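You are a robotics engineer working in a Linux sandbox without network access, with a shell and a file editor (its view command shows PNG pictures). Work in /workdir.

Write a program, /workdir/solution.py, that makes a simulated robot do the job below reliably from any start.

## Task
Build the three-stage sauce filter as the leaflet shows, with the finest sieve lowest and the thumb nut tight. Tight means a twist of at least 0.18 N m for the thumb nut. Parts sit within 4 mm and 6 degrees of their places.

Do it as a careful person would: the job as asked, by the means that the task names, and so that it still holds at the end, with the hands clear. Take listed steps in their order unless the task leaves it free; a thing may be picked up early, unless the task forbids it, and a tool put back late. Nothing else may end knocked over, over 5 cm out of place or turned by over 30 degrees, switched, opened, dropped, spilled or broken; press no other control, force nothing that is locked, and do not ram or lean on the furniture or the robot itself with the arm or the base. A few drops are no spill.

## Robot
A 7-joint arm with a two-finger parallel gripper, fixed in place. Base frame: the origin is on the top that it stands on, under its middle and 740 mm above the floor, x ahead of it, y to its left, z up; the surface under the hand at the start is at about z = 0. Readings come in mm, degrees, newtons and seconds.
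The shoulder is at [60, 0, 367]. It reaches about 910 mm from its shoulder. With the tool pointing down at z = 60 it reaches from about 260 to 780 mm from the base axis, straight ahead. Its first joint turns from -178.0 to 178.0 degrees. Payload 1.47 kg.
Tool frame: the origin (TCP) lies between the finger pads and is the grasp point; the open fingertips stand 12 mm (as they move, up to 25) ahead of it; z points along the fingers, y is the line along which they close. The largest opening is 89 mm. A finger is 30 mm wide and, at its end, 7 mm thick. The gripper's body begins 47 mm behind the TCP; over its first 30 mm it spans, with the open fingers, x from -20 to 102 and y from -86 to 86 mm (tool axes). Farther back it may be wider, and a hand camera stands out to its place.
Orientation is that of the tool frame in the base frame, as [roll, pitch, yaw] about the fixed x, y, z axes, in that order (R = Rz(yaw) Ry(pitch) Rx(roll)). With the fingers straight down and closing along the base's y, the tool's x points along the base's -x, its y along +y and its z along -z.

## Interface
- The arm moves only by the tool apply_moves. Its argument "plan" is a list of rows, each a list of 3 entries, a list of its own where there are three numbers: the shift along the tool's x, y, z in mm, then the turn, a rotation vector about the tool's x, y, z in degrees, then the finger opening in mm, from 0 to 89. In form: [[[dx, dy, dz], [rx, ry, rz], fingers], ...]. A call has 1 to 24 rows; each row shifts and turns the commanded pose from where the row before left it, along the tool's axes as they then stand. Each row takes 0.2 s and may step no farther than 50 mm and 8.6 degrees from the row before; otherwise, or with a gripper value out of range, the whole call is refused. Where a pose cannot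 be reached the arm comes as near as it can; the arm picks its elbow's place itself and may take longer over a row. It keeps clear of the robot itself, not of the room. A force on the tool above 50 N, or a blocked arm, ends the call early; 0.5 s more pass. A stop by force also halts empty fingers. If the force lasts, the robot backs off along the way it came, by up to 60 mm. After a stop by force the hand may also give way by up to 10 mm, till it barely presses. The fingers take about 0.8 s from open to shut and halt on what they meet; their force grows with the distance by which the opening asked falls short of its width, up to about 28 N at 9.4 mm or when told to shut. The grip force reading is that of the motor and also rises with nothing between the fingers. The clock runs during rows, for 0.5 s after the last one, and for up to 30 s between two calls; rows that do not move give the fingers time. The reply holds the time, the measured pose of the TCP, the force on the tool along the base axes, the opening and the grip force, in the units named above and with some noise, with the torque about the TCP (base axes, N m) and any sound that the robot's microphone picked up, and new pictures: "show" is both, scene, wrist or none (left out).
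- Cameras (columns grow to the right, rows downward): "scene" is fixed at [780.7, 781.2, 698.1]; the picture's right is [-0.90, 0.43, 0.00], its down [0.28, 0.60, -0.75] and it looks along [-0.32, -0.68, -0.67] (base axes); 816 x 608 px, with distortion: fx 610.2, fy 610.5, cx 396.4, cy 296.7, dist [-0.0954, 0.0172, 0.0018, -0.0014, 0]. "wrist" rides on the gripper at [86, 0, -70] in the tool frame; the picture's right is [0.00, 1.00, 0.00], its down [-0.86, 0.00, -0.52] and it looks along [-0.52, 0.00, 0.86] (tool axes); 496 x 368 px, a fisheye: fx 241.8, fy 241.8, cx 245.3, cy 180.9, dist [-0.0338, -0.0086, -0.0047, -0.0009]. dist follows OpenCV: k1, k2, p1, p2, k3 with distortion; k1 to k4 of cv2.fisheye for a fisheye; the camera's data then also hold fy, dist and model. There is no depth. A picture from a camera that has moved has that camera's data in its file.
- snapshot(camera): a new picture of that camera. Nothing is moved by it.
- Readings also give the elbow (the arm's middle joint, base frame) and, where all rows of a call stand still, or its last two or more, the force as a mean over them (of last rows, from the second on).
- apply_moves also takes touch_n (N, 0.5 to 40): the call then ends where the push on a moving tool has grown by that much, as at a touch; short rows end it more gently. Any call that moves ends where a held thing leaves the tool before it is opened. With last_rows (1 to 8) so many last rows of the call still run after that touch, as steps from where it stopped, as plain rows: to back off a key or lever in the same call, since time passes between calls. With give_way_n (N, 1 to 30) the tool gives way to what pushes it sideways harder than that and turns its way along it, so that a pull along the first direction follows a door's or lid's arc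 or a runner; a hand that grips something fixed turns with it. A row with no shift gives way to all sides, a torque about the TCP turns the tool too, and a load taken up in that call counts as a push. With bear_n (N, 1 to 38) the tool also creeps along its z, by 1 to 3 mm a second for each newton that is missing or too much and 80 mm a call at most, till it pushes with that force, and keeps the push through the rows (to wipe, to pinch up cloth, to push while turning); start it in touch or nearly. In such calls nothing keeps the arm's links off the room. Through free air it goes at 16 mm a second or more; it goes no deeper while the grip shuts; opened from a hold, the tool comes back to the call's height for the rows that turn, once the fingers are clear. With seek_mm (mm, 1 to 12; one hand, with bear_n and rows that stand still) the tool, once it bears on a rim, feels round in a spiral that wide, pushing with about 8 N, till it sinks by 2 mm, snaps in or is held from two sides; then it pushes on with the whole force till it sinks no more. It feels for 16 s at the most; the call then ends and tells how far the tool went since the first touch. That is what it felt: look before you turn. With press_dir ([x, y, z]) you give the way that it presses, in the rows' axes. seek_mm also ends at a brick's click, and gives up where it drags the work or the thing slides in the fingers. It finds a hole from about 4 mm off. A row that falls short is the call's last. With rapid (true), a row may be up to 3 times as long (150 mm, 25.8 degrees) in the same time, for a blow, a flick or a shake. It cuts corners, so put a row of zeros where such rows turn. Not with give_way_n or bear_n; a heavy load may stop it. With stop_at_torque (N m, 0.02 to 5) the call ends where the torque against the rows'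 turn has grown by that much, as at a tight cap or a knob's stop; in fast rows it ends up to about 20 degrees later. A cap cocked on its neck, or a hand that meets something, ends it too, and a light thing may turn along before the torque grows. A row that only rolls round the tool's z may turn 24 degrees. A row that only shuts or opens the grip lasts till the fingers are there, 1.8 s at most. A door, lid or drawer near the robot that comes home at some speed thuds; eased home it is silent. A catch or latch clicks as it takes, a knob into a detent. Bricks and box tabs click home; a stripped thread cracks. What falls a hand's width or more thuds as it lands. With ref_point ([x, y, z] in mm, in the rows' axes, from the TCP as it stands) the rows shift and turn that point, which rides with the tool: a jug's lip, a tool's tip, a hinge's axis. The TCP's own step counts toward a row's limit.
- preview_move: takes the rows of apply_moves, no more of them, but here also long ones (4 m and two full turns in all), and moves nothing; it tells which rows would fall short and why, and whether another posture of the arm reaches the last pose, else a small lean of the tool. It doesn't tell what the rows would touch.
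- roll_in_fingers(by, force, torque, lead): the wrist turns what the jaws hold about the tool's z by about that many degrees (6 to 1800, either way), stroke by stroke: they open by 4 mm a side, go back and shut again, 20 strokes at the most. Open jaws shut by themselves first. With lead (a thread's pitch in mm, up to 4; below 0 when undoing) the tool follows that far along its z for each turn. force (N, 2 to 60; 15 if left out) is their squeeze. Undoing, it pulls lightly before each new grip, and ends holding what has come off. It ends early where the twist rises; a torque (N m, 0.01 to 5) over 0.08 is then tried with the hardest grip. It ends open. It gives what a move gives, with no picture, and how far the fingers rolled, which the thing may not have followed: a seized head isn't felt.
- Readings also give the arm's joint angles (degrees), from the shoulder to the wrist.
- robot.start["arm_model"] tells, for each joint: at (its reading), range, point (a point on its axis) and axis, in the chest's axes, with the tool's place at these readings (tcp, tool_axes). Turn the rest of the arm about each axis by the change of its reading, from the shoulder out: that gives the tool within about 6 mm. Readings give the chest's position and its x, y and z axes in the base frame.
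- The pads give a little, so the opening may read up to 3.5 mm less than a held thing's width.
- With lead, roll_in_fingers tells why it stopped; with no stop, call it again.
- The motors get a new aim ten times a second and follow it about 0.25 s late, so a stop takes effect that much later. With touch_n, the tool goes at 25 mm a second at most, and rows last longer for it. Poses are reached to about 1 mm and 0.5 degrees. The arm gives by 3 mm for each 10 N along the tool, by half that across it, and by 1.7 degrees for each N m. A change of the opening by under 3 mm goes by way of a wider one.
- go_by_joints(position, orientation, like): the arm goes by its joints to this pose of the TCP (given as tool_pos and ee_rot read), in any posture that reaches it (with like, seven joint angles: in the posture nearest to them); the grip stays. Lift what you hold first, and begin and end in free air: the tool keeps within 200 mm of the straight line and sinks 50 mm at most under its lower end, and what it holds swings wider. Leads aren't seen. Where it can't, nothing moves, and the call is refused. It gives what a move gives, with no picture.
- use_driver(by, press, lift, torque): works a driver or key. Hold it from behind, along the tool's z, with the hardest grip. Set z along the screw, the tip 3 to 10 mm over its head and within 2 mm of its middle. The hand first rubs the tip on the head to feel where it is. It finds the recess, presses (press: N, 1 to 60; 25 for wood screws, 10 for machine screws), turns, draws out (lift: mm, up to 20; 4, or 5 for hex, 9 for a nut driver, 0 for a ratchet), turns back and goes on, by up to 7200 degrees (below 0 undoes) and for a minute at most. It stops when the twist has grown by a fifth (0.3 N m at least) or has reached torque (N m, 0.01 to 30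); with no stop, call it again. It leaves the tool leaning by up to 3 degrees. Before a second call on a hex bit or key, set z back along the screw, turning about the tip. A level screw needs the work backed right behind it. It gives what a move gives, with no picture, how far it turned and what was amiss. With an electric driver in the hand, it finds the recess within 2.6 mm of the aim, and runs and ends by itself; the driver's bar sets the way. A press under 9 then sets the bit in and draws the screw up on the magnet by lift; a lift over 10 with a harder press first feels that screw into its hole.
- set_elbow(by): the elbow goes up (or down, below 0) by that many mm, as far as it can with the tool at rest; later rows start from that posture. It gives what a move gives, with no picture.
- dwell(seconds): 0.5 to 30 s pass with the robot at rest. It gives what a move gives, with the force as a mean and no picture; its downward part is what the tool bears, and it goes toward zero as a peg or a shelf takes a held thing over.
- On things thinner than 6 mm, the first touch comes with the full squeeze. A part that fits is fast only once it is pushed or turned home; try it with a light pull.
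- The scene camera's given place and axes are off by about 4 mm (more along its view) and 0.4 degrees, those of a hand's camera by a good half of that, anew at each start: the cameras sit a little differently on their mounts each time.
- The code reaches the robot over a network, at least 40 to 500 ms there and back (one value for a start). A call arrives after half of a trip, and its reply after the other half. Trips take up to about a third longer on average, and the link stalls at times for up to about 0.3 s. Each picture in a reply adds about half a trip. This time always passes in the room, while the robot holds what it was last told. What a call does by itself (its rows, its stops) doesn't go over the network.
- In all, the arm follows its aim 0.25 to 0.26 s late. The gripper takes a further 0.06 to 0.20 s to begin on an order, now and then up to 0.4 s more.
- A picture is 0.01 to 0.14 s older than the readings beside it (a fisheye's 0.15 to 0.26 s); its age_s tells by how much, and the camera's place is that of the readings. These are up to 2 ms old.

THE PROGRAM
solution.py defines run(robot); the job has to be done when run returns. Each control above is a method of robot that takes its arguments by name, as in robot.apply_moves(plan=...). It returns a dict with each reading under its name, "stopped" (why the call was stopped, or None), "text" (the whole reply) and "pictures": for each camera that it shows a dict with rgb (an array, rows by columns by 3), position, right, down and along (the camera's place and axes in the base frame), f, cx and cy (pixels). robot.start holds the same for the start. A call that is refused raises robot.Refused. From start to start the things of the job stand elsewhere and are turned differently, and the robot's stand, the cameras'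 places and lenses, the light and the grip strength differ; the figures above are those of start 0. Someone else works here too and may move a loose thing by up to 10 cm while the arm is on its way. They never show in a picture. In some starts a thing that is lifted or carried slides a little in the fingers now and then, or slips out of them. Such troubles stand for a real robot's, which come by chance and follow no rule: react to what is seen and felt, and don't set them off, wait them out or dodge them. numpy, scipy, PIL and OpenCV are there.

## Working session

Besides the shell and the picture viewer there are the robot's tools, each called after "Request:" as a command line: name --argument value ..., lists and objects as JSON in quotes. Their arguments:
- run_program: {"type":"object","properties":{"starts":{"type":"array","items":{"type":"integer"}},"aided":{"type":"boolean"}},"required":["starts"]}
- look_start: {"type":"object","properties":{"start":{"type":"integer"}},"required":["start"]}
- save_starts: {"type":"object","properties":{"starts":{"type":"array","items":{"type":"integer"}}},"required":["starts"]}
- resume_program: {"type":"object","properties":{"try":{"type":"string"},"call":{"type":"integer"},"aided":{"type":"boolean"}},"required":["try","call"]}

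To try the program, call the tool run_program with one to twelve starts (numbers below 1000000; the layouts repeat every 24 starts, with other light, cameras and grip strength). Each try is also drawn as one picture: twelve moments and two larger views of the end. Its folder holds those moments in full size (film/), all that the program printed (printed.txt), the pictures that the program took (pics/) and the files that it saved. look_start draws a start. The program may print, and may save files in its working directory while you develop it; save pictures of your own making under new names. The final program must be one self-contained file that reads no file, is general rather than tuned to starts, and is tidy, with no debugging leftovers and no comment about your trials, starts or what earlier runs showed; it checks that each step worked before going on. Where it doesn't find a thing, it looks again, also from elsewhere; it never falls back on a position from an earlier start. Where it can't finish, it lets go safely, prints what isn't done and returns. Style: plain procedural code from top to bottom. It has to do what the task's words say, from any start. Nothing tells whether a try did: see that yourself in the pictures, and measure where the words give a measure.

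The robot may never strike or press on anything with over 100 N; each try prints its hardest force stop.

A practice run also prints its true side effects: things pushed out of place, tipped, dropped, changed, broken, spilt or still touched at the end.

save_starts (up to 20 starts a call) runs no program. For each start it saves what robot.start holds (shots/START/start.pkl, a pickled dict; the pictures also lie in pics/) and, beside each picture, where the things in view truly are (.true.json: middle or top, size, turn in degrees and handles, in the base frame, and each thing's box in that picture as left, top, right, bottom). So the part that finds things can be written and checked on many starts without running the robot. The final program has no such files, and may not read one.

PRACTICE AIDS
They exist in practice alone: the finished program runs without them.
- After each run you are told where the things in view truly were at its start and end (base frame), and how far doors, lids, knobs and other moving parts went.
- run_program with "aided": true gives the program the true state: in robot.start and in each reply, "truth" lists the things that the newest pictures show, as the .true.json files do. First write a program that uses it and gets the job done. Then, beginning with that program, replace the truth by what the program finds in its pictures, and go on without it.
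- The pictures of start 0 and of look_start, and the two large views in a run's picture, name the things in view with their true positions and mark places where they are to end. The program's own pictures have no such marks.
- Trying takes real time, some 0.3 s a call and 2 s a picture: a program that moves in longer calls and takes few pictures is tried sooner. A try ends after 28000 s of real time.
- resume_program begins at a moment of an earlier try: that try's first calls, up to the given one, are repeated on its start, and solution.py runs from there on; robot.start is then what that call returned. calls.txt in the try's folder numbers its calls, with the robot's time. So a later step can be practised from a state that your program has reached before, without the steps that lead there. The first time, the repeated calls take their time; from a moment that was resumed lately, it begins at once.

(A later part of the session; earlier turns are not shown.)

Request:
run_program --starts '[177,178,179,180,181,182,183,184,185,186,187,188]'

```text
start 177: the program ran to its end; ended at 615 s after 199 calls; force stops 0; side effects: none; picture: runs/022_start177/film.png
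truly, at the start (base frame, mm): sieve stand middle [506.0, 157.0, 65.0], turned -140.0 degrees; catch jar middle [679.0, 439.0, 42.0], turned -135.0 degrees; long sleeve middle [615.0, 375.0, 51.0], turned -135.0 degrees; ring arm middle [785.0, 331.0, 23.0], turned 47.0 degrees; steel funnel middle [654.0, 190.0, 26.0], turned 134.0 degrees; fine blue sieve middle [205.0, -38.0, 23.0], turned -138.0 degrees; medium yellow sieve middle [390.0, 73.0, 23.0], turned 177.0 degrees; coarse red sieve middle [255.0, 31.0, 23.0], turned -40.0 degrees; feed cup middle [369.0, -119.0, 27.0], turned -34.0 degrees; splash plate middle [340.0, -23.0, 26.0], turned -159.0 degrees; feed cup lid middle [448.0, -15.0, 24.0], turned -26.0 degrees; thumb nut middle [588.0, 236.0, 22.0], turned -46.0 degrees; filter leaflet middle [694.0, -3.0, 133.0], turned -132.0 degrees; sieve board middle [311.0, -17.0, 5.0], turned -138.0 degrees
truly, at the end (base frame, mm): sieve stand middle [506.0, 154.0, 65.0], turned -141.0 degrees; catch jar middle [486.0, 177.0, 45.0], turned -126.0 degrees; long sleeve middle [539.0, 114.0, 54.0], turned -156.0 degrees; ring arm middle [507.0, 154.0, 108.0], turned -141.0 degrees; steel funnel middle [488.0, 178.0, 95.0], turned 159.0 degrees; fine blue sieve middle [488.0, 178.0, 126.0], turned -90.0 degrees; medium yellow sieve middle [487.0, 178.0, 144.0], turned -173.0 degrees; coarse red sieve middle [487.0, 178.0, 162.0], turned -29.0 degrees; feed cup middle [486.0, 178.0, 189.0], turned 16.0 degrees; feed cup lid middle [486.0, 177.0, 217.0], turned 17.0 degrees; thumb nut middle [539.0, 114.0, 132.0], turned -84.0 degrees; filter leaflet middle [694.0, -3.0, 133.0], turned -132.0 degrees; funnel board middle [650.0, 333.0, 23.0], turned -135.0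 degrees; sieve board middle [311.0, -17.0, 5.0], turned -138.0 degrees
The cup slipped out of the fingers.
The filter is built and the thumb nut is tight.

start 178: the program ran to its end; ended at 821 s after 259 calls; force stops 0; side effects: none; picture: runs/022_start178/film.png
truly, at the start (base frame, mm): sieve stand middle [483.0, -147.0, 65.0], turned -45.0 degrees; catch jar middle [199.0, 70.0, 42.0], turned -47.0 degrees; long sleeve middle [428.0, -107.0, 24.0], turned 41.0 degrees; ring arm middle [300.0, 149.0, 23.0], turned 40.0 degrees; steel funnel middle [378.0, 63.0, 36.0], turned -42.0 degrees; fine blue sieve middle [670.0, -430.0, 23.0], turned -45.0 degrees; medium yellow sieve middle [539.0, -299.0, 23.0], turned -45.0 degrees; coarse red sieve middle [604.0, -364.0, 23.0], turned -45.0 degrees; feed cup middle [785.0, -310.0, 28.0], turned 1.0 degrees; splash plate middle [698.0, -261.0, 26.0], turned 83.0 degrees; feed cup lid middle [628.0, -168.0, 21.0], turned 20.0 degrees; thumb nut middle [466.0, -27.0, 15.0], turned -135.0 degrees; filter leaflet middle [700.0, 28.0, 133.0], turned -44.0 degrees; funnel board middle [304.0, 37.0, 23.0], turned -47.0 degrees; sieve board middle [643.0, -325.0, 5.0], turned -45.0 degrees
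truly, at the end (base frame, mm): sieve stand middle [483.0, -147.0, 65.0], turned -45.0 degrees; catch jar middle [461.0, -168.0, 45.0], turned -123.0 degrees; long sleeve middle [521.0, -110.0, 54.0], turned -45.0 degrees; ring arm middle [484.0, -147.0, 108.0], turned -45.0 degrees; steel funnel middle [462.0, -168.0, 95.0], turned -88.0 degrees; fine blue sieve middle [462.0, -169.0, 126.0], turned -45.0 degrees; medium yellow sieve middle [461.0, -169.0, 144.0], turned -16.0 degrees; coarse red sieve middle [462.0, -169.0, 162.0], turned -46.0 degrees; feed cup middle [462.0, -169.0, 189.0], turned 116.0 degrees; feed cup lid middle [462.0, -170.0, 217.0], turned 8.0 degrees; thumb nut middle [521.0, -110.0, 132.0], turned 40.0 degrees; filter leaflet middle [700.0, 28.0, 133.0], turned -44.0 degrees; sieve board middle [643.0, -325.0, 5.0], turned -45.0 degrees; funnel board middle [304.0, 37.0, 23.0], turned -47.0 degrees
The sleeve slipped out of the fingers.
The filter is built and the thumb nut is tight.

start 179: the program ran to its end; ended at 658 s after 219 calls; force stops 0; side effects: none; picture: runs/022_start179/film.png
truly, at the start (base frame, mm): sieve stand middle [490.0, 225.0, 65.0], turned -135.0 degrees; catch jar middle [679.0, 509.0, 42.0], turned -135.0 degrees; long sleeve middle [524.0, 244.0, 26.0], turned 151.0 degrees; ring arm middle [712.0, 404.0, 23.0], turned 135.0 degrees; steel funnel middle [551.0, 382.0, 38.0], turned -135.0 degrees; fine blue sieve middle [223.0, 52.0, 23.0], turned -136.0 degrees; medium yellow sieve middle [257.0, 206.0, 13.0], turned -86.0 degrees; coarse red sieve middle [290.0, 117.0, 23.0], turned -136.0 degrees; feed cup middle [328.0, -22.0, 32.0], turned 7.0 degrees; splash plate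 middle [427.0, 46.0, 26.0], turned -174.0 degrees; feed cup lid middle [388.0, 150.0, 24.0], turned -77.0 degrees; thumb nut middle [631.0, 232.0, 12.0], turned 48.0 degrees; funnel board middle [650.0, 403.0, 23.0], turned -135.0 degrees; sieve board middle [328.0, 77.0, 5.0], turned -136.0 degrees; filter leaflet middle [659.0, 11.0, 133.0], turned -131.0 degrees
truly, at the end (base frame, mm): sieve stand middle [497.0, 219.0, 65.0], turned -144.0 degrees; catch jar middle [479.0, 245.0, 45.0], turned -130.0 degrees; long sleeve middle [528.0, 177.0, 54.0], turned 16.0 degrees; ring arm middle [497.0, 218.0, 108.0], turned -144.0 degrees; steel funnel middle [479.0, 244.0, 95.0], turned -135.0 degrees; fine blue sieve middle [479.0, 244.0, 126.0], turned -149.0 degrees; medium yellow sieve middle [479.0, 244.0, 144.0], turned -82.0 degrees; coarse red sieve middle [479.0, 244.0, 162.0], turned -147.0 degrees; feed cup middle [479.0, 244.0, 189.0], turned 26.0 degrees; feed cup lid middle [480.0, 244.0, 217.0], turned -44.0 degrees; thumb nut middle [527.0, 176.0, 132.0], turned -51.0 degrees; filter leaflet middle [659.0, 11.0, 133.0], turned -131.0 degrees; sieve board middle [328.0, 77.0, 5.0], turned -136.0 degrees; funnel board middle [651.0, 404.0, 23.0], turned -135.0 degrees
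The funnel slipped out of the fingers.
The filter is built and the thumb nut is tight.

start 180: the program ran to its end; ended at 583 s after 195 calls; force stops 0; side effects: none; picture: runs/022_start180/film.png
truly, at the start (base frame, mm): sieve stand middle [510.0, 142.0, 65.0], turned -119.0 degrees; catch jar middle [679.0, 439.0, 42.0], turned -135.0 degrees; long sleeve middle [615.0, 375.0, 51.0], turned -135.0 degrees; ring arm middle [712.0, 333.0, 23.0], turned 135.0 degrees; steel funnel middle [551.0, 311.0, 38.0], turned -135.0 degrees; fine blue sieve middle [205.0, -37.0, 23.0], turned -141.0 degrees; medium yellow sieve middle [349.0, 81.0, 23.0], turned -141.0 degrees; coarse red sieve middle [286.0, 0.0, 23.0], turned -42.0 degrees; feed cup middle [273.0, -154.0, 32.0], turned 122.0 degrees; splash plate middle [318.0, -81.0, 26.0], turned 71.0 degrees; feed cup lid middle [420.0, -28.0, 24.0], turned -136.0 degrees; thumb nut middle [701.0, 223.0, 12.0], turned 37.0 degrees; filter leaflet middle [666.0, -36.0, 133.0], turned -132.0 degrees; sieve board middle [312.0, -20.0, 5.0], turned -141.0 degrees
truly, at the end (base frame, mm): sieve stand middle [510.0, 142.0, 65.0], turned -119.0 degrees; catch jar middle [482.0, 157.0, 45.0], turned -134.0 degrees; long sleeve middle [556.0, 116.0, 54.0], turned -164.0 degrees; ring arm middle [511.0, 142.0, 108.0], turned -120.0 degrees; steel funnel middle [484.0, 156.0, 95.0], turned -131.0 degrees; fine blue sieve middle [485.0, 157.0, 126.0], turned -109.0 degrees; medium yellow sieve middle [485.0, 157.0, 144.0], turned -140.0 degrees; coarse red sieve middle [485.0, 157.0, 162.0], turned -22.0 degrees; feed cup middle [485.0, 156.0, 189.0], turned 167.0 degrees; feed cup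 lid middle [485.0, 156.0, 217.0], turned -135.0 degrees; thumb nut middle [556.0, 116.0, 132.0], turned -67.0 degrees; filter leaflet middle [666.0, -36.0, 133.0], turned -132.0 degrees; funnel board middle [650.0, 332.0, 23.0], turned -135.0 degrees; sieve board middle [312.0, -20.0, 5.0], turned -141.0 degrees
The funnel slipped out of the fingers.
The filter is built and the thumb nut is tight.

start 181: the program ran to its end; ended at 683 s after 204 calls; force stops 0; side effects: none; picture: runs/022_start181/film.png
truly, at the start (base frame, mm): sieve stand middle [499.0, -132.0, 65.0], turned 137.0 degrees; catch jar middle [201.0, 56.0, 42.0], turned -42.0 degrees; long sleeve middle [409.0, -131.0, 24.0], turned -132.0 degrees; ring arm middle [271.0, 191.0, 23.0], turned -166.0 degrees; steel funnel middle [336.0, -64.0, 38.0], turned -42.0 degrees; fine blue sieve middle [706.0, -257.0, 23.0], turned -40.0 degrees; medium yellow sieve middle [539.0, -299.0, 23.0], turned -45.0 degrees; coarse red sieve middle [720.0, -361.0, 23.0], turned -37.0 degrees; feed cup middle [807.0, -294.0, 22.0], turned 167.0 degrees; splash plate middle [493.0, -374.0, 16.0], turned 49.0 degrees; feed cup lid middle [624.0, -187.0, 24.0], turned 66.0 degrees; thumb nut middle [423.0, 45.0, 22.0], turned 65.0 degrees; filter leaflet middle [697.0, 30.0, 133.0], turned -40.0 degrees; funnel board middle [308.0, 34.0, 23.0], turned -42.0 degrees
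truly, at the end (base frame, mm): sieve stand middle [498.0, -132.0, 65.0], turned 137.0 degrees; catch jar middle [519.0, -109.0, 45.0], turned -70.0 degrees; long sleeve middle [462.0, -170.0, 54.0], turned -14.0 degrees; ring arm middle [498.0, -133.0, 108.0], turned 137.0 degrees; steel funnel middle [518.0, -111.0, 95.0], turned -24.0 degrees; fine blue sieve middle [518.0, -110.0, 126.0], turned -23.0 degrees; medium yellow sieve middle [519.0, -111.0, 144.0], turned -13.0 degrees; coarse red sieve middle [519.0, -111.0, 162.0], turned -21.0 degrees; feed cup middle [519.0, -110.0, 189.0], turned 154.0 degrees; feed cup lid middle [519.0, -111.0, 217.0], turned 67.0 degrees; thumb nut middle [462.0, -170.0, 132.0], turned 50.0 degrees; filter leaflet middle [697.0, 30.0, 133.0], turned -40.0 degrees; funnel board middle [308.0, 34.0, 23.0], turned -42.0 degrees; sieve board middle [643.0, -325.0, 5.0], turned -45.0 degrees
The filter is built and the thumb nut is tight.

start 182: the program ran to its end; ended at 649 s after 197 calls; force stops 0; side effects: none; picture: runs/022_start182/film.png
truly, at the start (base frame, mm): sieve stand middle [502.0, 131.0, 65.0], turned -124.0 degrees; catch jar middle [716.0, 237.0, 38.0], turned 5.0 degrees; long sleeve middle [615.0, 375.0, 51.0], turned -135.0 degrees; ring arm middle [799.0, 299.0, 20.0], turned 59.0 degrees; steel funnel middle [551.0, 311.0, 38.0], turned -135.0 degrees; fine blue sieve middle [252.0, -86.0, 23.0], turned -29.0 degrees; medium yellow sieve middle [457.0, -12.0, 19.0], turned -152.0 degrees; coarse red sieve middle [272.0, 32.0, 23.0], turned -135.0 degrees; feed cup middle [364.0, -134.0, 22.0], turned -150.0 degrees; splash plate middle [371.0, 50.0, 26.0], turned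 62.0 degrees; feed cup lid middle [246.0, 129.0, 14.0], turned 18.0 degrees; thumb nut middle [607.0, 199.0, 22.0], turned -37.0 degrees; sieve board middle [311.0, -7.0, 5.0], turned -135.0 degrees; filter leaflet middle [706.0, -4.0, 133.0], turned -133.0 degrees
truly, at the end (base frame, mm): sieve stand middle [501.0, 130.0, 65.0], turned -124.0 degrees; catch jar middle [477.0, 147.0, 45.0], turned 19.0 degrees; long sleeve middle [544.0, 101.0, 54.0], turned -154.0 degrees; ring arm middle [502.0, 129.0, 108.0], turned -124.0 degrees; steel funnel middle [478.0, 148.0, 95.0], turned -161.0 degrees; fine blue sieve middle [478.0, 148.0, 126.0], turned 28.0 degrees; medium yellow sieve middle [478.0, 149.0, 144.0], turned -160.0 degrees; coarse red sieve middle [478.0, 149.0, 162.0], turned -108.0 degrees; feed cup middle [478.0, 149.0, 189.0], turned -108.0 degrees; feed cup lid middle [477.0, 148.0, 217.0], turned 30.0 degrees; thumb nut middle [545.0, 100.0, 132.0], turned -73.0 degrees; filter leaflet middle [706.0, -4.0, 133.0], turned -133.0 degrees; sieve board middle [311.0, -7.0, 5.0], turned -135.0 degrees; funnel board middle [651.0, 333.0, 23.0], turned -135.0 degrees
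The filter is built and the thumb nut is tight.

start 183: the program ran to its end; ended at 643 s after 215 calls; force stops 0; side effects: none; picture: runs/022_start183/film.png
truly, at the start (base frame, mm): sieve stand middle [501.0, 171.0, 65.0], turned -135.0 degrees; catch jar middle [679.0, 439.0, 42.0], turned -135.0 degrees; long sleeve middle [698.0, 206.0, 41.0], turned -175.0 degrees; ring arm middle [712.0, 333.0, 23.0], turned 135.0 degrees; steel funnel middle [551.0, 311.0, 38.0], turned -135.0 degrees; fine blue sieve middle [206.0, -34.0, 23.0], turned -135.0 degrees; medium yellow sieve middle [338.0, 98.0, 23.0], turned -135.0 degrees; coarse red sieve middle [267.0, 42.0, 23.0], turned -148.0 degrees; feed cup middle [337.0, -145.0, 27.0], turned -113.0 degrees; splash plate middle [369.0, -37.0, 26.0], turned -170.0 degrees; feed cup lid middle [466.0, 3.0, 21.0], turned -36.0 degrees; thumb nut middle [757.0, 256.0, 12.0], turned 147.0 degrees; filter leaflet middle [657.0, -30.0, 133.0], turned -137.0 degrees; sieve board middle [311.0, -7.0, 5.0], turned -135.0 degrees
truly, at the end (base frame, mm): sieve stand middle [501.0, 169.0, 65.0], turned -136.0 degrees; catch jar middle [479.0, 192.0, 45.0], turned -122.0 degrees; long sleeve middle [538.0, 131.0, 54.0], turned -168.0 degrees; ring arm middle [502.0, 169.0, 108.0], turned -136.0 degrees; steel funnel middle [479.0, 192.0, 95.0], turned -166.0 degrees; fine blue sieve middle [480.0, 191.0, 126.0], turned -107.0 degrees; medium yellow sieve middle [481.0, 192.0, 144.0], turned -151.0 degrees; coarse red sieve middle [481.0, 191.0, 162.0], turned -150.0 degrees; feed cup middle [481.0, 192.0, 189.0], turned -72.0 degrees; feed cup lid middle [482.0, 193.0, 217.0], turned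 -67.0 degrees; thumb nut middle [538.0, 132.0, 132.0], turned -94.0 degrees; filter leaflet middle [657.0, -30.0, 133.0], turned -137.0 degrees; funnel board middle [650.0, 333.0, 23.0], turned -135.0 degrees; sieve board middle [311.0, -7.0, 5.0], turned -135.0 degrees
The arm slipped out of the fingers.
The filter is built and the thumb nut is tight.

start 184: the program ran to its end; ended at 713 s after 237 calls; force stops 0; side effects: none; picture: runs/022_start184/film.png
truly, at the start (base frame, mm): sieve stand middle [404.0, 70.0, 65.0], turned -136.0 degrees; catch jar middle [602.0, 368.0, 42.0], turned -134.0 degrees; long sleeve middle [481.0, 89.0, 24.0], turned 134.0 degrees; ring arm middle [724.0, 257.0, 20.0], turned 165.0 degrees; steel funnel middle [476.0, 239.0, 38.0], turned -134.0 degrees; fine blue sieve middle [316.0, -203.0, 13.0], turned -137.0 degrees; medium yellow sieve middle [267.0, 27.0, 23.0], turned -135.0 degrees; coarse red sieve middle [191.0, -41.0, 23.0], turned -107.0 degrees; feed cup middle [201.0, -201.0, 32.0], turned 133.0 degrees; splash plate middle [260.0, -144.0, 26.0], turned 155.0 degrees; feed cup lid middle [347.0, -66.0, 24.0], turned -59.0 degrees; thumb nut middle [566.0, 90.0, 12.0], turned 147.0 degrees; filter leaflet middle [597.0, -97.0, 133.0], turned -134.0 degrees; sieve board middle [240.0, -78.0, 5.0], turned -135.0 degrees
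truly, at the end (base frame, mm): sieve stand middle [404.0, 70.0, 65.0], turned -136.0 degrees; catch jar middle [384.0, 92.0, 45.0], turned -178.0 degrees; long sleeve middle [440.0, 32.0, 54.0], turned -106.0 degrees; ring arm middle [404.0, 69.0, 108.0], turned -136.0 degrees; steel funnel middle [383.0, 92.0, 95.0], turned -166.0 degrees; fine blue sieve middle [383.0, 92.0, 126.0], turned -108.0 degrees; medium yellow sieve middle [383.0, 91.0, 144.0], turned -91.0 degrees; coarse red sieve middle [383.0, 91.0, 162.0], turned -77.0 degrees; feed cup middle [383.0, 91.0, 189.0], turned 178.0 degrees; feed cup lid middle [384.0, 91.0, 217.0], turned -30.0 degrees; thumb nut middle [440.0, 32.0, 132.0], turned 22.0 degrees; filter leaflet middle [597.0, -97.0, 133.0], turned -134.0 degrees; sieve board middle [240.0, -78.0, 5.0], turned -135.0 degrees; funnel board middle [575.0, 262.0, 23.0], turned -134.0 degrees
The filter is built and the thumb nut is tight.

start 185: the program ran to its end; ended at 570 s after 185 calls; force stops 0; side effects: none; picture: runs/022_start185/film.png
truly, at the start (base frame, mm): sieve stand middle [476.0, -130.0, 65.0], turned -42.0 degrees; catch jar middle [198.0, 42.0, 42.0], turned -45.0 degrees; long sleeve middle [373.0, 32.0, 51.0], turned 90.0 degrees; ring arm middle [325.0, 134.0, 23.0], turned -165.0 degrees; steel funnel middle [325.0, -85.0, 38.0], turned -45.0 degrees; fine blue sieve middle [670.0, -430.0, 23.0], turned -45.0 degrees; medium yellow sieve middle [530.0, -255.0, 23.0], turned -29.0 degrees; coarse red sieve middle [570.0, -396.0, 21.0], turned -6.0 degrees; feed cup middle [788.0, -308.0, 27.0], turned 69.0 degrees; splash plate middle [680.0, -286.0, 26.0], turned -60.0 degrees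; feed cup lid middle [633.0, -164.0, 20.0], turned -126.0 degrees; thumb nut middle [439.0, -8.0, 22.0], turned 84.0 degrees; sieve board middle [643.0, -325.0, 5.0], turned -45.0 degrees; funnel board middle [304.0, 14.0, 23.0], turned -45.0 degrees
truly, at the end (base frame, mm): sieve stand middle [475.0, -128.0, 65.0], turned -41.0 degrees; catch jar middle [454.0, -150.0, 45.0], turned -100.0 degrees; long sleeve middle [509.0, -89.0, 54.0], turned 92.0 degrees; ring arm middle [475.0, -127.0, 108.0], turned -41.0 degrees; steel funnel middle [455.0, -149.0, 95.0], turned -40.0 degrees; fine blue sieve middle [454.0, -149.0, 126.0], turned -41.0 degrees; medium yellow sieve middle [453.0, -149.0, 144.0], turned -30.0 degrees; coarse red sieve middle [454.0, -150.0, 162.0], turned -30.0 degrees; feed cup middle [453.0, -150.0, 189.0], turned 178.0 degrees; feed cup lid middle [453.0, -150.0, 217.0], turned 176.0 degrees; thumb nut middle [509.0, -88.0, 132.0], turned -31.0 degrees; filter leaflet middle [640.0, 77.0, 133.0], turned -43.0 degrees; funnel board middle [304.0, 14.0, 23.0], turned -45.0 degrees; sieve board middle [643.0, -325.0, 5.0], turned -45.0 degrees
The filter is built and the thumb nut is tight.

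start 186: the program ran to its end; ended at 660 s after 203 calls; force stops 0; side effects: none; picture: runs/022_start186/film.png
truly, at the start (base frame, mm): sieve stand middle [454.0, 125.0, 65.0], turned -139.0 degrees; catch jar middle [665.0, 392.0, 42.0], turned -137.0 degrees; long sleeve middle [567.0, 84.0, 41.0], turned -43.0 degrees; ring arm middle [762.0, 295.0, 23.0], turned -32.0 degrees; steel funnel middle [533.0, 269.0, 38.0], turned -137.0 degrees; fine blue sieve middle [171.0, -69.0, 23.0], turned -135.0 degrees; medium yellow sieve middle [356.0, 43.0, 23.0], turned -85.0 degrees; coarse red sieve middle [259.0, -10.0, 23.0], turned 153.0 degrees; feed cup middle [233.0, -218.0, 28.0], turned 114.0 degrees; splash plate middle [284.0, -116.0, 26.0], turned -70.0 degrees; feed cup lid middle [400.0, -47.0, 24.0], turned -114.0 degrees; thumb nut middle [597.0, 132.0, 22.0], turned -30.0 degrees; funnel board middle [633.0, 287.0, 23.0], turned -137.0 degrees; filter leaflet middle [655.0, -87.0, 133.0], turned -134.0 degrees; sieve board middle [276.0, -42.0, 5.0], turned -135.0 degrees
truly, at the end (base frame, mm): sieve stand middle [453.0, 123.0, 65.0], turned -140.0 degrees; catch jar middle [434.0, 147.0, 45.0], turned -158.0 degrees; long sleeve middle [487.0, 82.0, 54.0], turned -3.0 degrees; ring arm middle [454.0, 123.0, 108.0], turned -141.0 degrees; steel funnel middle [436.0, 147.0, 95.0], turned -143.0 degrees; fine blue sieve middle [436.0, 147.0, 126.0], turned -113.0 degrees; medium yellow sieve middle [435.0, 147.0, 144.0], turned -47.0 degrees; coarse red sieve middle [435.0, 146.0, 162.0], turned 161.0 degrees; feed cup middle [435.0, 146.0, 189.0], turned -90.0 degrees; feed cup lid middle [436.0, 145.0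, 217.0], turned -90.0 degrees; thumb nut middle [487.0, 83.0, 132.0], turned 71.0 degrees; filter leaflet middle [655.0, -87.0, 133.0], turned -134.0 degrees; funnel board middle [633.0, 287.0, 23.0], turned -137.0 degrees; sieve board middle [276.0, -42.0, 5.0], turned -135.0 degrees
The filter is built and the thumb nut is tight.

start 187: the program ran to its end; ended at 599 s after 200 calls; force stops 0; side effects: none; picture: runs/022_start187/film.png
truly, at the start (base frame, mm): sieve stand middle [463.0, 92.0, 65.0], turned -136.0 degrees; catch jar middle [643.0, 403.0, 42.0], turned -135.0 degrees; long sleeve middle [635.0, 197.0, 51.0], turned -134.0 degrees; ring arm middle [677.0, 298.0, 23.0], turned 135.0 degrees; steel funnel middle [732.0, 221.0, 26.0], turned -23.0 degrees; fine blue sieve middle [173.0, -81.0, 23.0], turned -140.0 degrees; medium yellow sieve middle [278.0, 57.0, 23.0], turned -80.0 degrees; coarse red sieve middle [285.0, -67.0, 23.0], turned 177.0 degrees; feed cup middle [234.0, -154.0, 32.0], turned -140.0 degrees; splash plate middle [282.0, -225.0, 16.0], turned 97.0 degrees; feed cup lid middle [376.0, -34.0, 24.0], turned -140.0 degrees; thumb nut middle [561.0, 134.0, 15.0], turned 56.0 degrees; funnel board middle [615.0, 297.0, 23.0], turned -135.0 degrees; filter leaflet middle [628.0, -95.0, 133.0], turned -131.0 degrees; sieve board middle [279.0, -63.0, 5.0], turned -140.0 degrees
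truly, at the end (base frame, mm): sieve stand middle [463.0, 91.0, 65.0], turned -137.0 degrees; catch jar middle [441.0, 114.0, 45.0], turned -166.0 degrees; long sleeve middle [499.0, 53.0, 54.0], turned -135.0 degrees; ring arm middle [463.0, 91.0, 108.0], turned -137.0 degrees; steel funnel middle [442.0, 113.0, 95.0], turned -24.0 degrees; fine blue sieve middle [442.0, 113.0, 126.0], turned -126.0 degrees; medium yellow sieve middle [442.0, 114.0, 144.0], turned -51.0 degrees; coarse red sieve middle [442.0, 115.0, 162.0], turned -169.0 degrees; feed cup middle [442.0, 115.0, 189.0], turned -81.0 degrees; feed cup lid middle [442.0, 115.0, 217.0], turned -142.0 degrees; thumb nut middle [499.0, 53.0, 132.0], turned -119.0 degrees; filter leaflet middle [628.0, -95.0, 133.0], turned -131.0 degrees; sieve board middle [279.0, -63.0, 5.0], turned -140.0 degrees; funnel board middle [615.0, 297.0, 23.0], turned -135.0 degrees
The filter is built and the thumb nut is tight.

start 188: the program ran to its end; ended at 693 s after 206 calls; force stops 0; side effects: none; picture: runs/022_start188/film.png
truly, at the start (base frame, mm): sieve stand middle [478.0, 221.0, 65.0], turned -139.0 degrees; catch jar middle [679.0, 509.0, 42.0], turned -135.0 degrees; long sleeve middle [615.0, 446.0, 51.0], turned -135.0 degrees; ring arm middle [788.0, 362.0, 18.0], turned 143.0 degrees; steel funnel middle [605.0, 282.0, 36.0], turned -167.0 degrees; fine blue sieve middle [192.0, 15.0, 23.0], turned -135.0 degrees; medium yellow sieve middle [324.0, 146.0, 23.0], turned -135.0 degrees; coarse red sieve middle [228.0, 117.0, 21.0], turned -73.0 degrees; feed cup middle [259.0, -53.0, 32.0], turned -135.0 degrees; splash plate middle [302.0, -133.0, 16.0], turned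 83.0 degrees; feed cup lid middle [334.0, 11.0, 24.0], turned 117.0 degrees; thumb nut middle [501.0, 80.0, 12.0], turned 45.0 degrees; filter leaflet middle [693.0, 34.0, 133.0], turned -137.0 degrees; sieve board middle [297.0, 41.0, 5.0], turned -135.0 degrees; bored bung middle [511.0, -51.0, 761.0], turned -135.0 degrees; airlock board middle [487.0, -168.0, 765.0], turned -135.0 degrees
truly, at the end (base frame, mm): sieve stand middle [478.0, 220.0, 65.0], turned -139.0 degrees; catch jar middle [457.0, 244.0, 45.0], turned -112.0 degrees; long sleeve middle [512.0, 181.0, 54.0], turned -124.0 degrees; ring arm middle [479.0, 220.0, 108.0], turned -140.0 degrees; steel funnel middle [460.0, 245.0, 95.0], turned -126.0 degrees; fine blue sieve middle [461.0, 244.0, 126.0], turned -110.0 degrees; medium yellow sieve middle [461.0, 245.0, 144.0], turned -124.0 degrees; coarse red sieve middle [461.0, 245.0, 162.0], turned -76.0 degrees; feed cup middle [461.0, 245.0, 189.0], turned -95.0 degrees; feed cup lid middle [461.0, 244.0, 217.0], turned 143.0 degrees; thumb nut middle [512.0, 180.0, 132.0], turned -1.0 degrees; filter leaflet middle [693.0, 34.0, 133.0], turned -137.0 degrees; funnel board middle [650.0, 403.0, 23.0], turned -135.0 degrees; sieve board middle [297.0, 41.0, 5.0], turned -135.0 degrees
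The filter is built and the thumb nut is tight.
```

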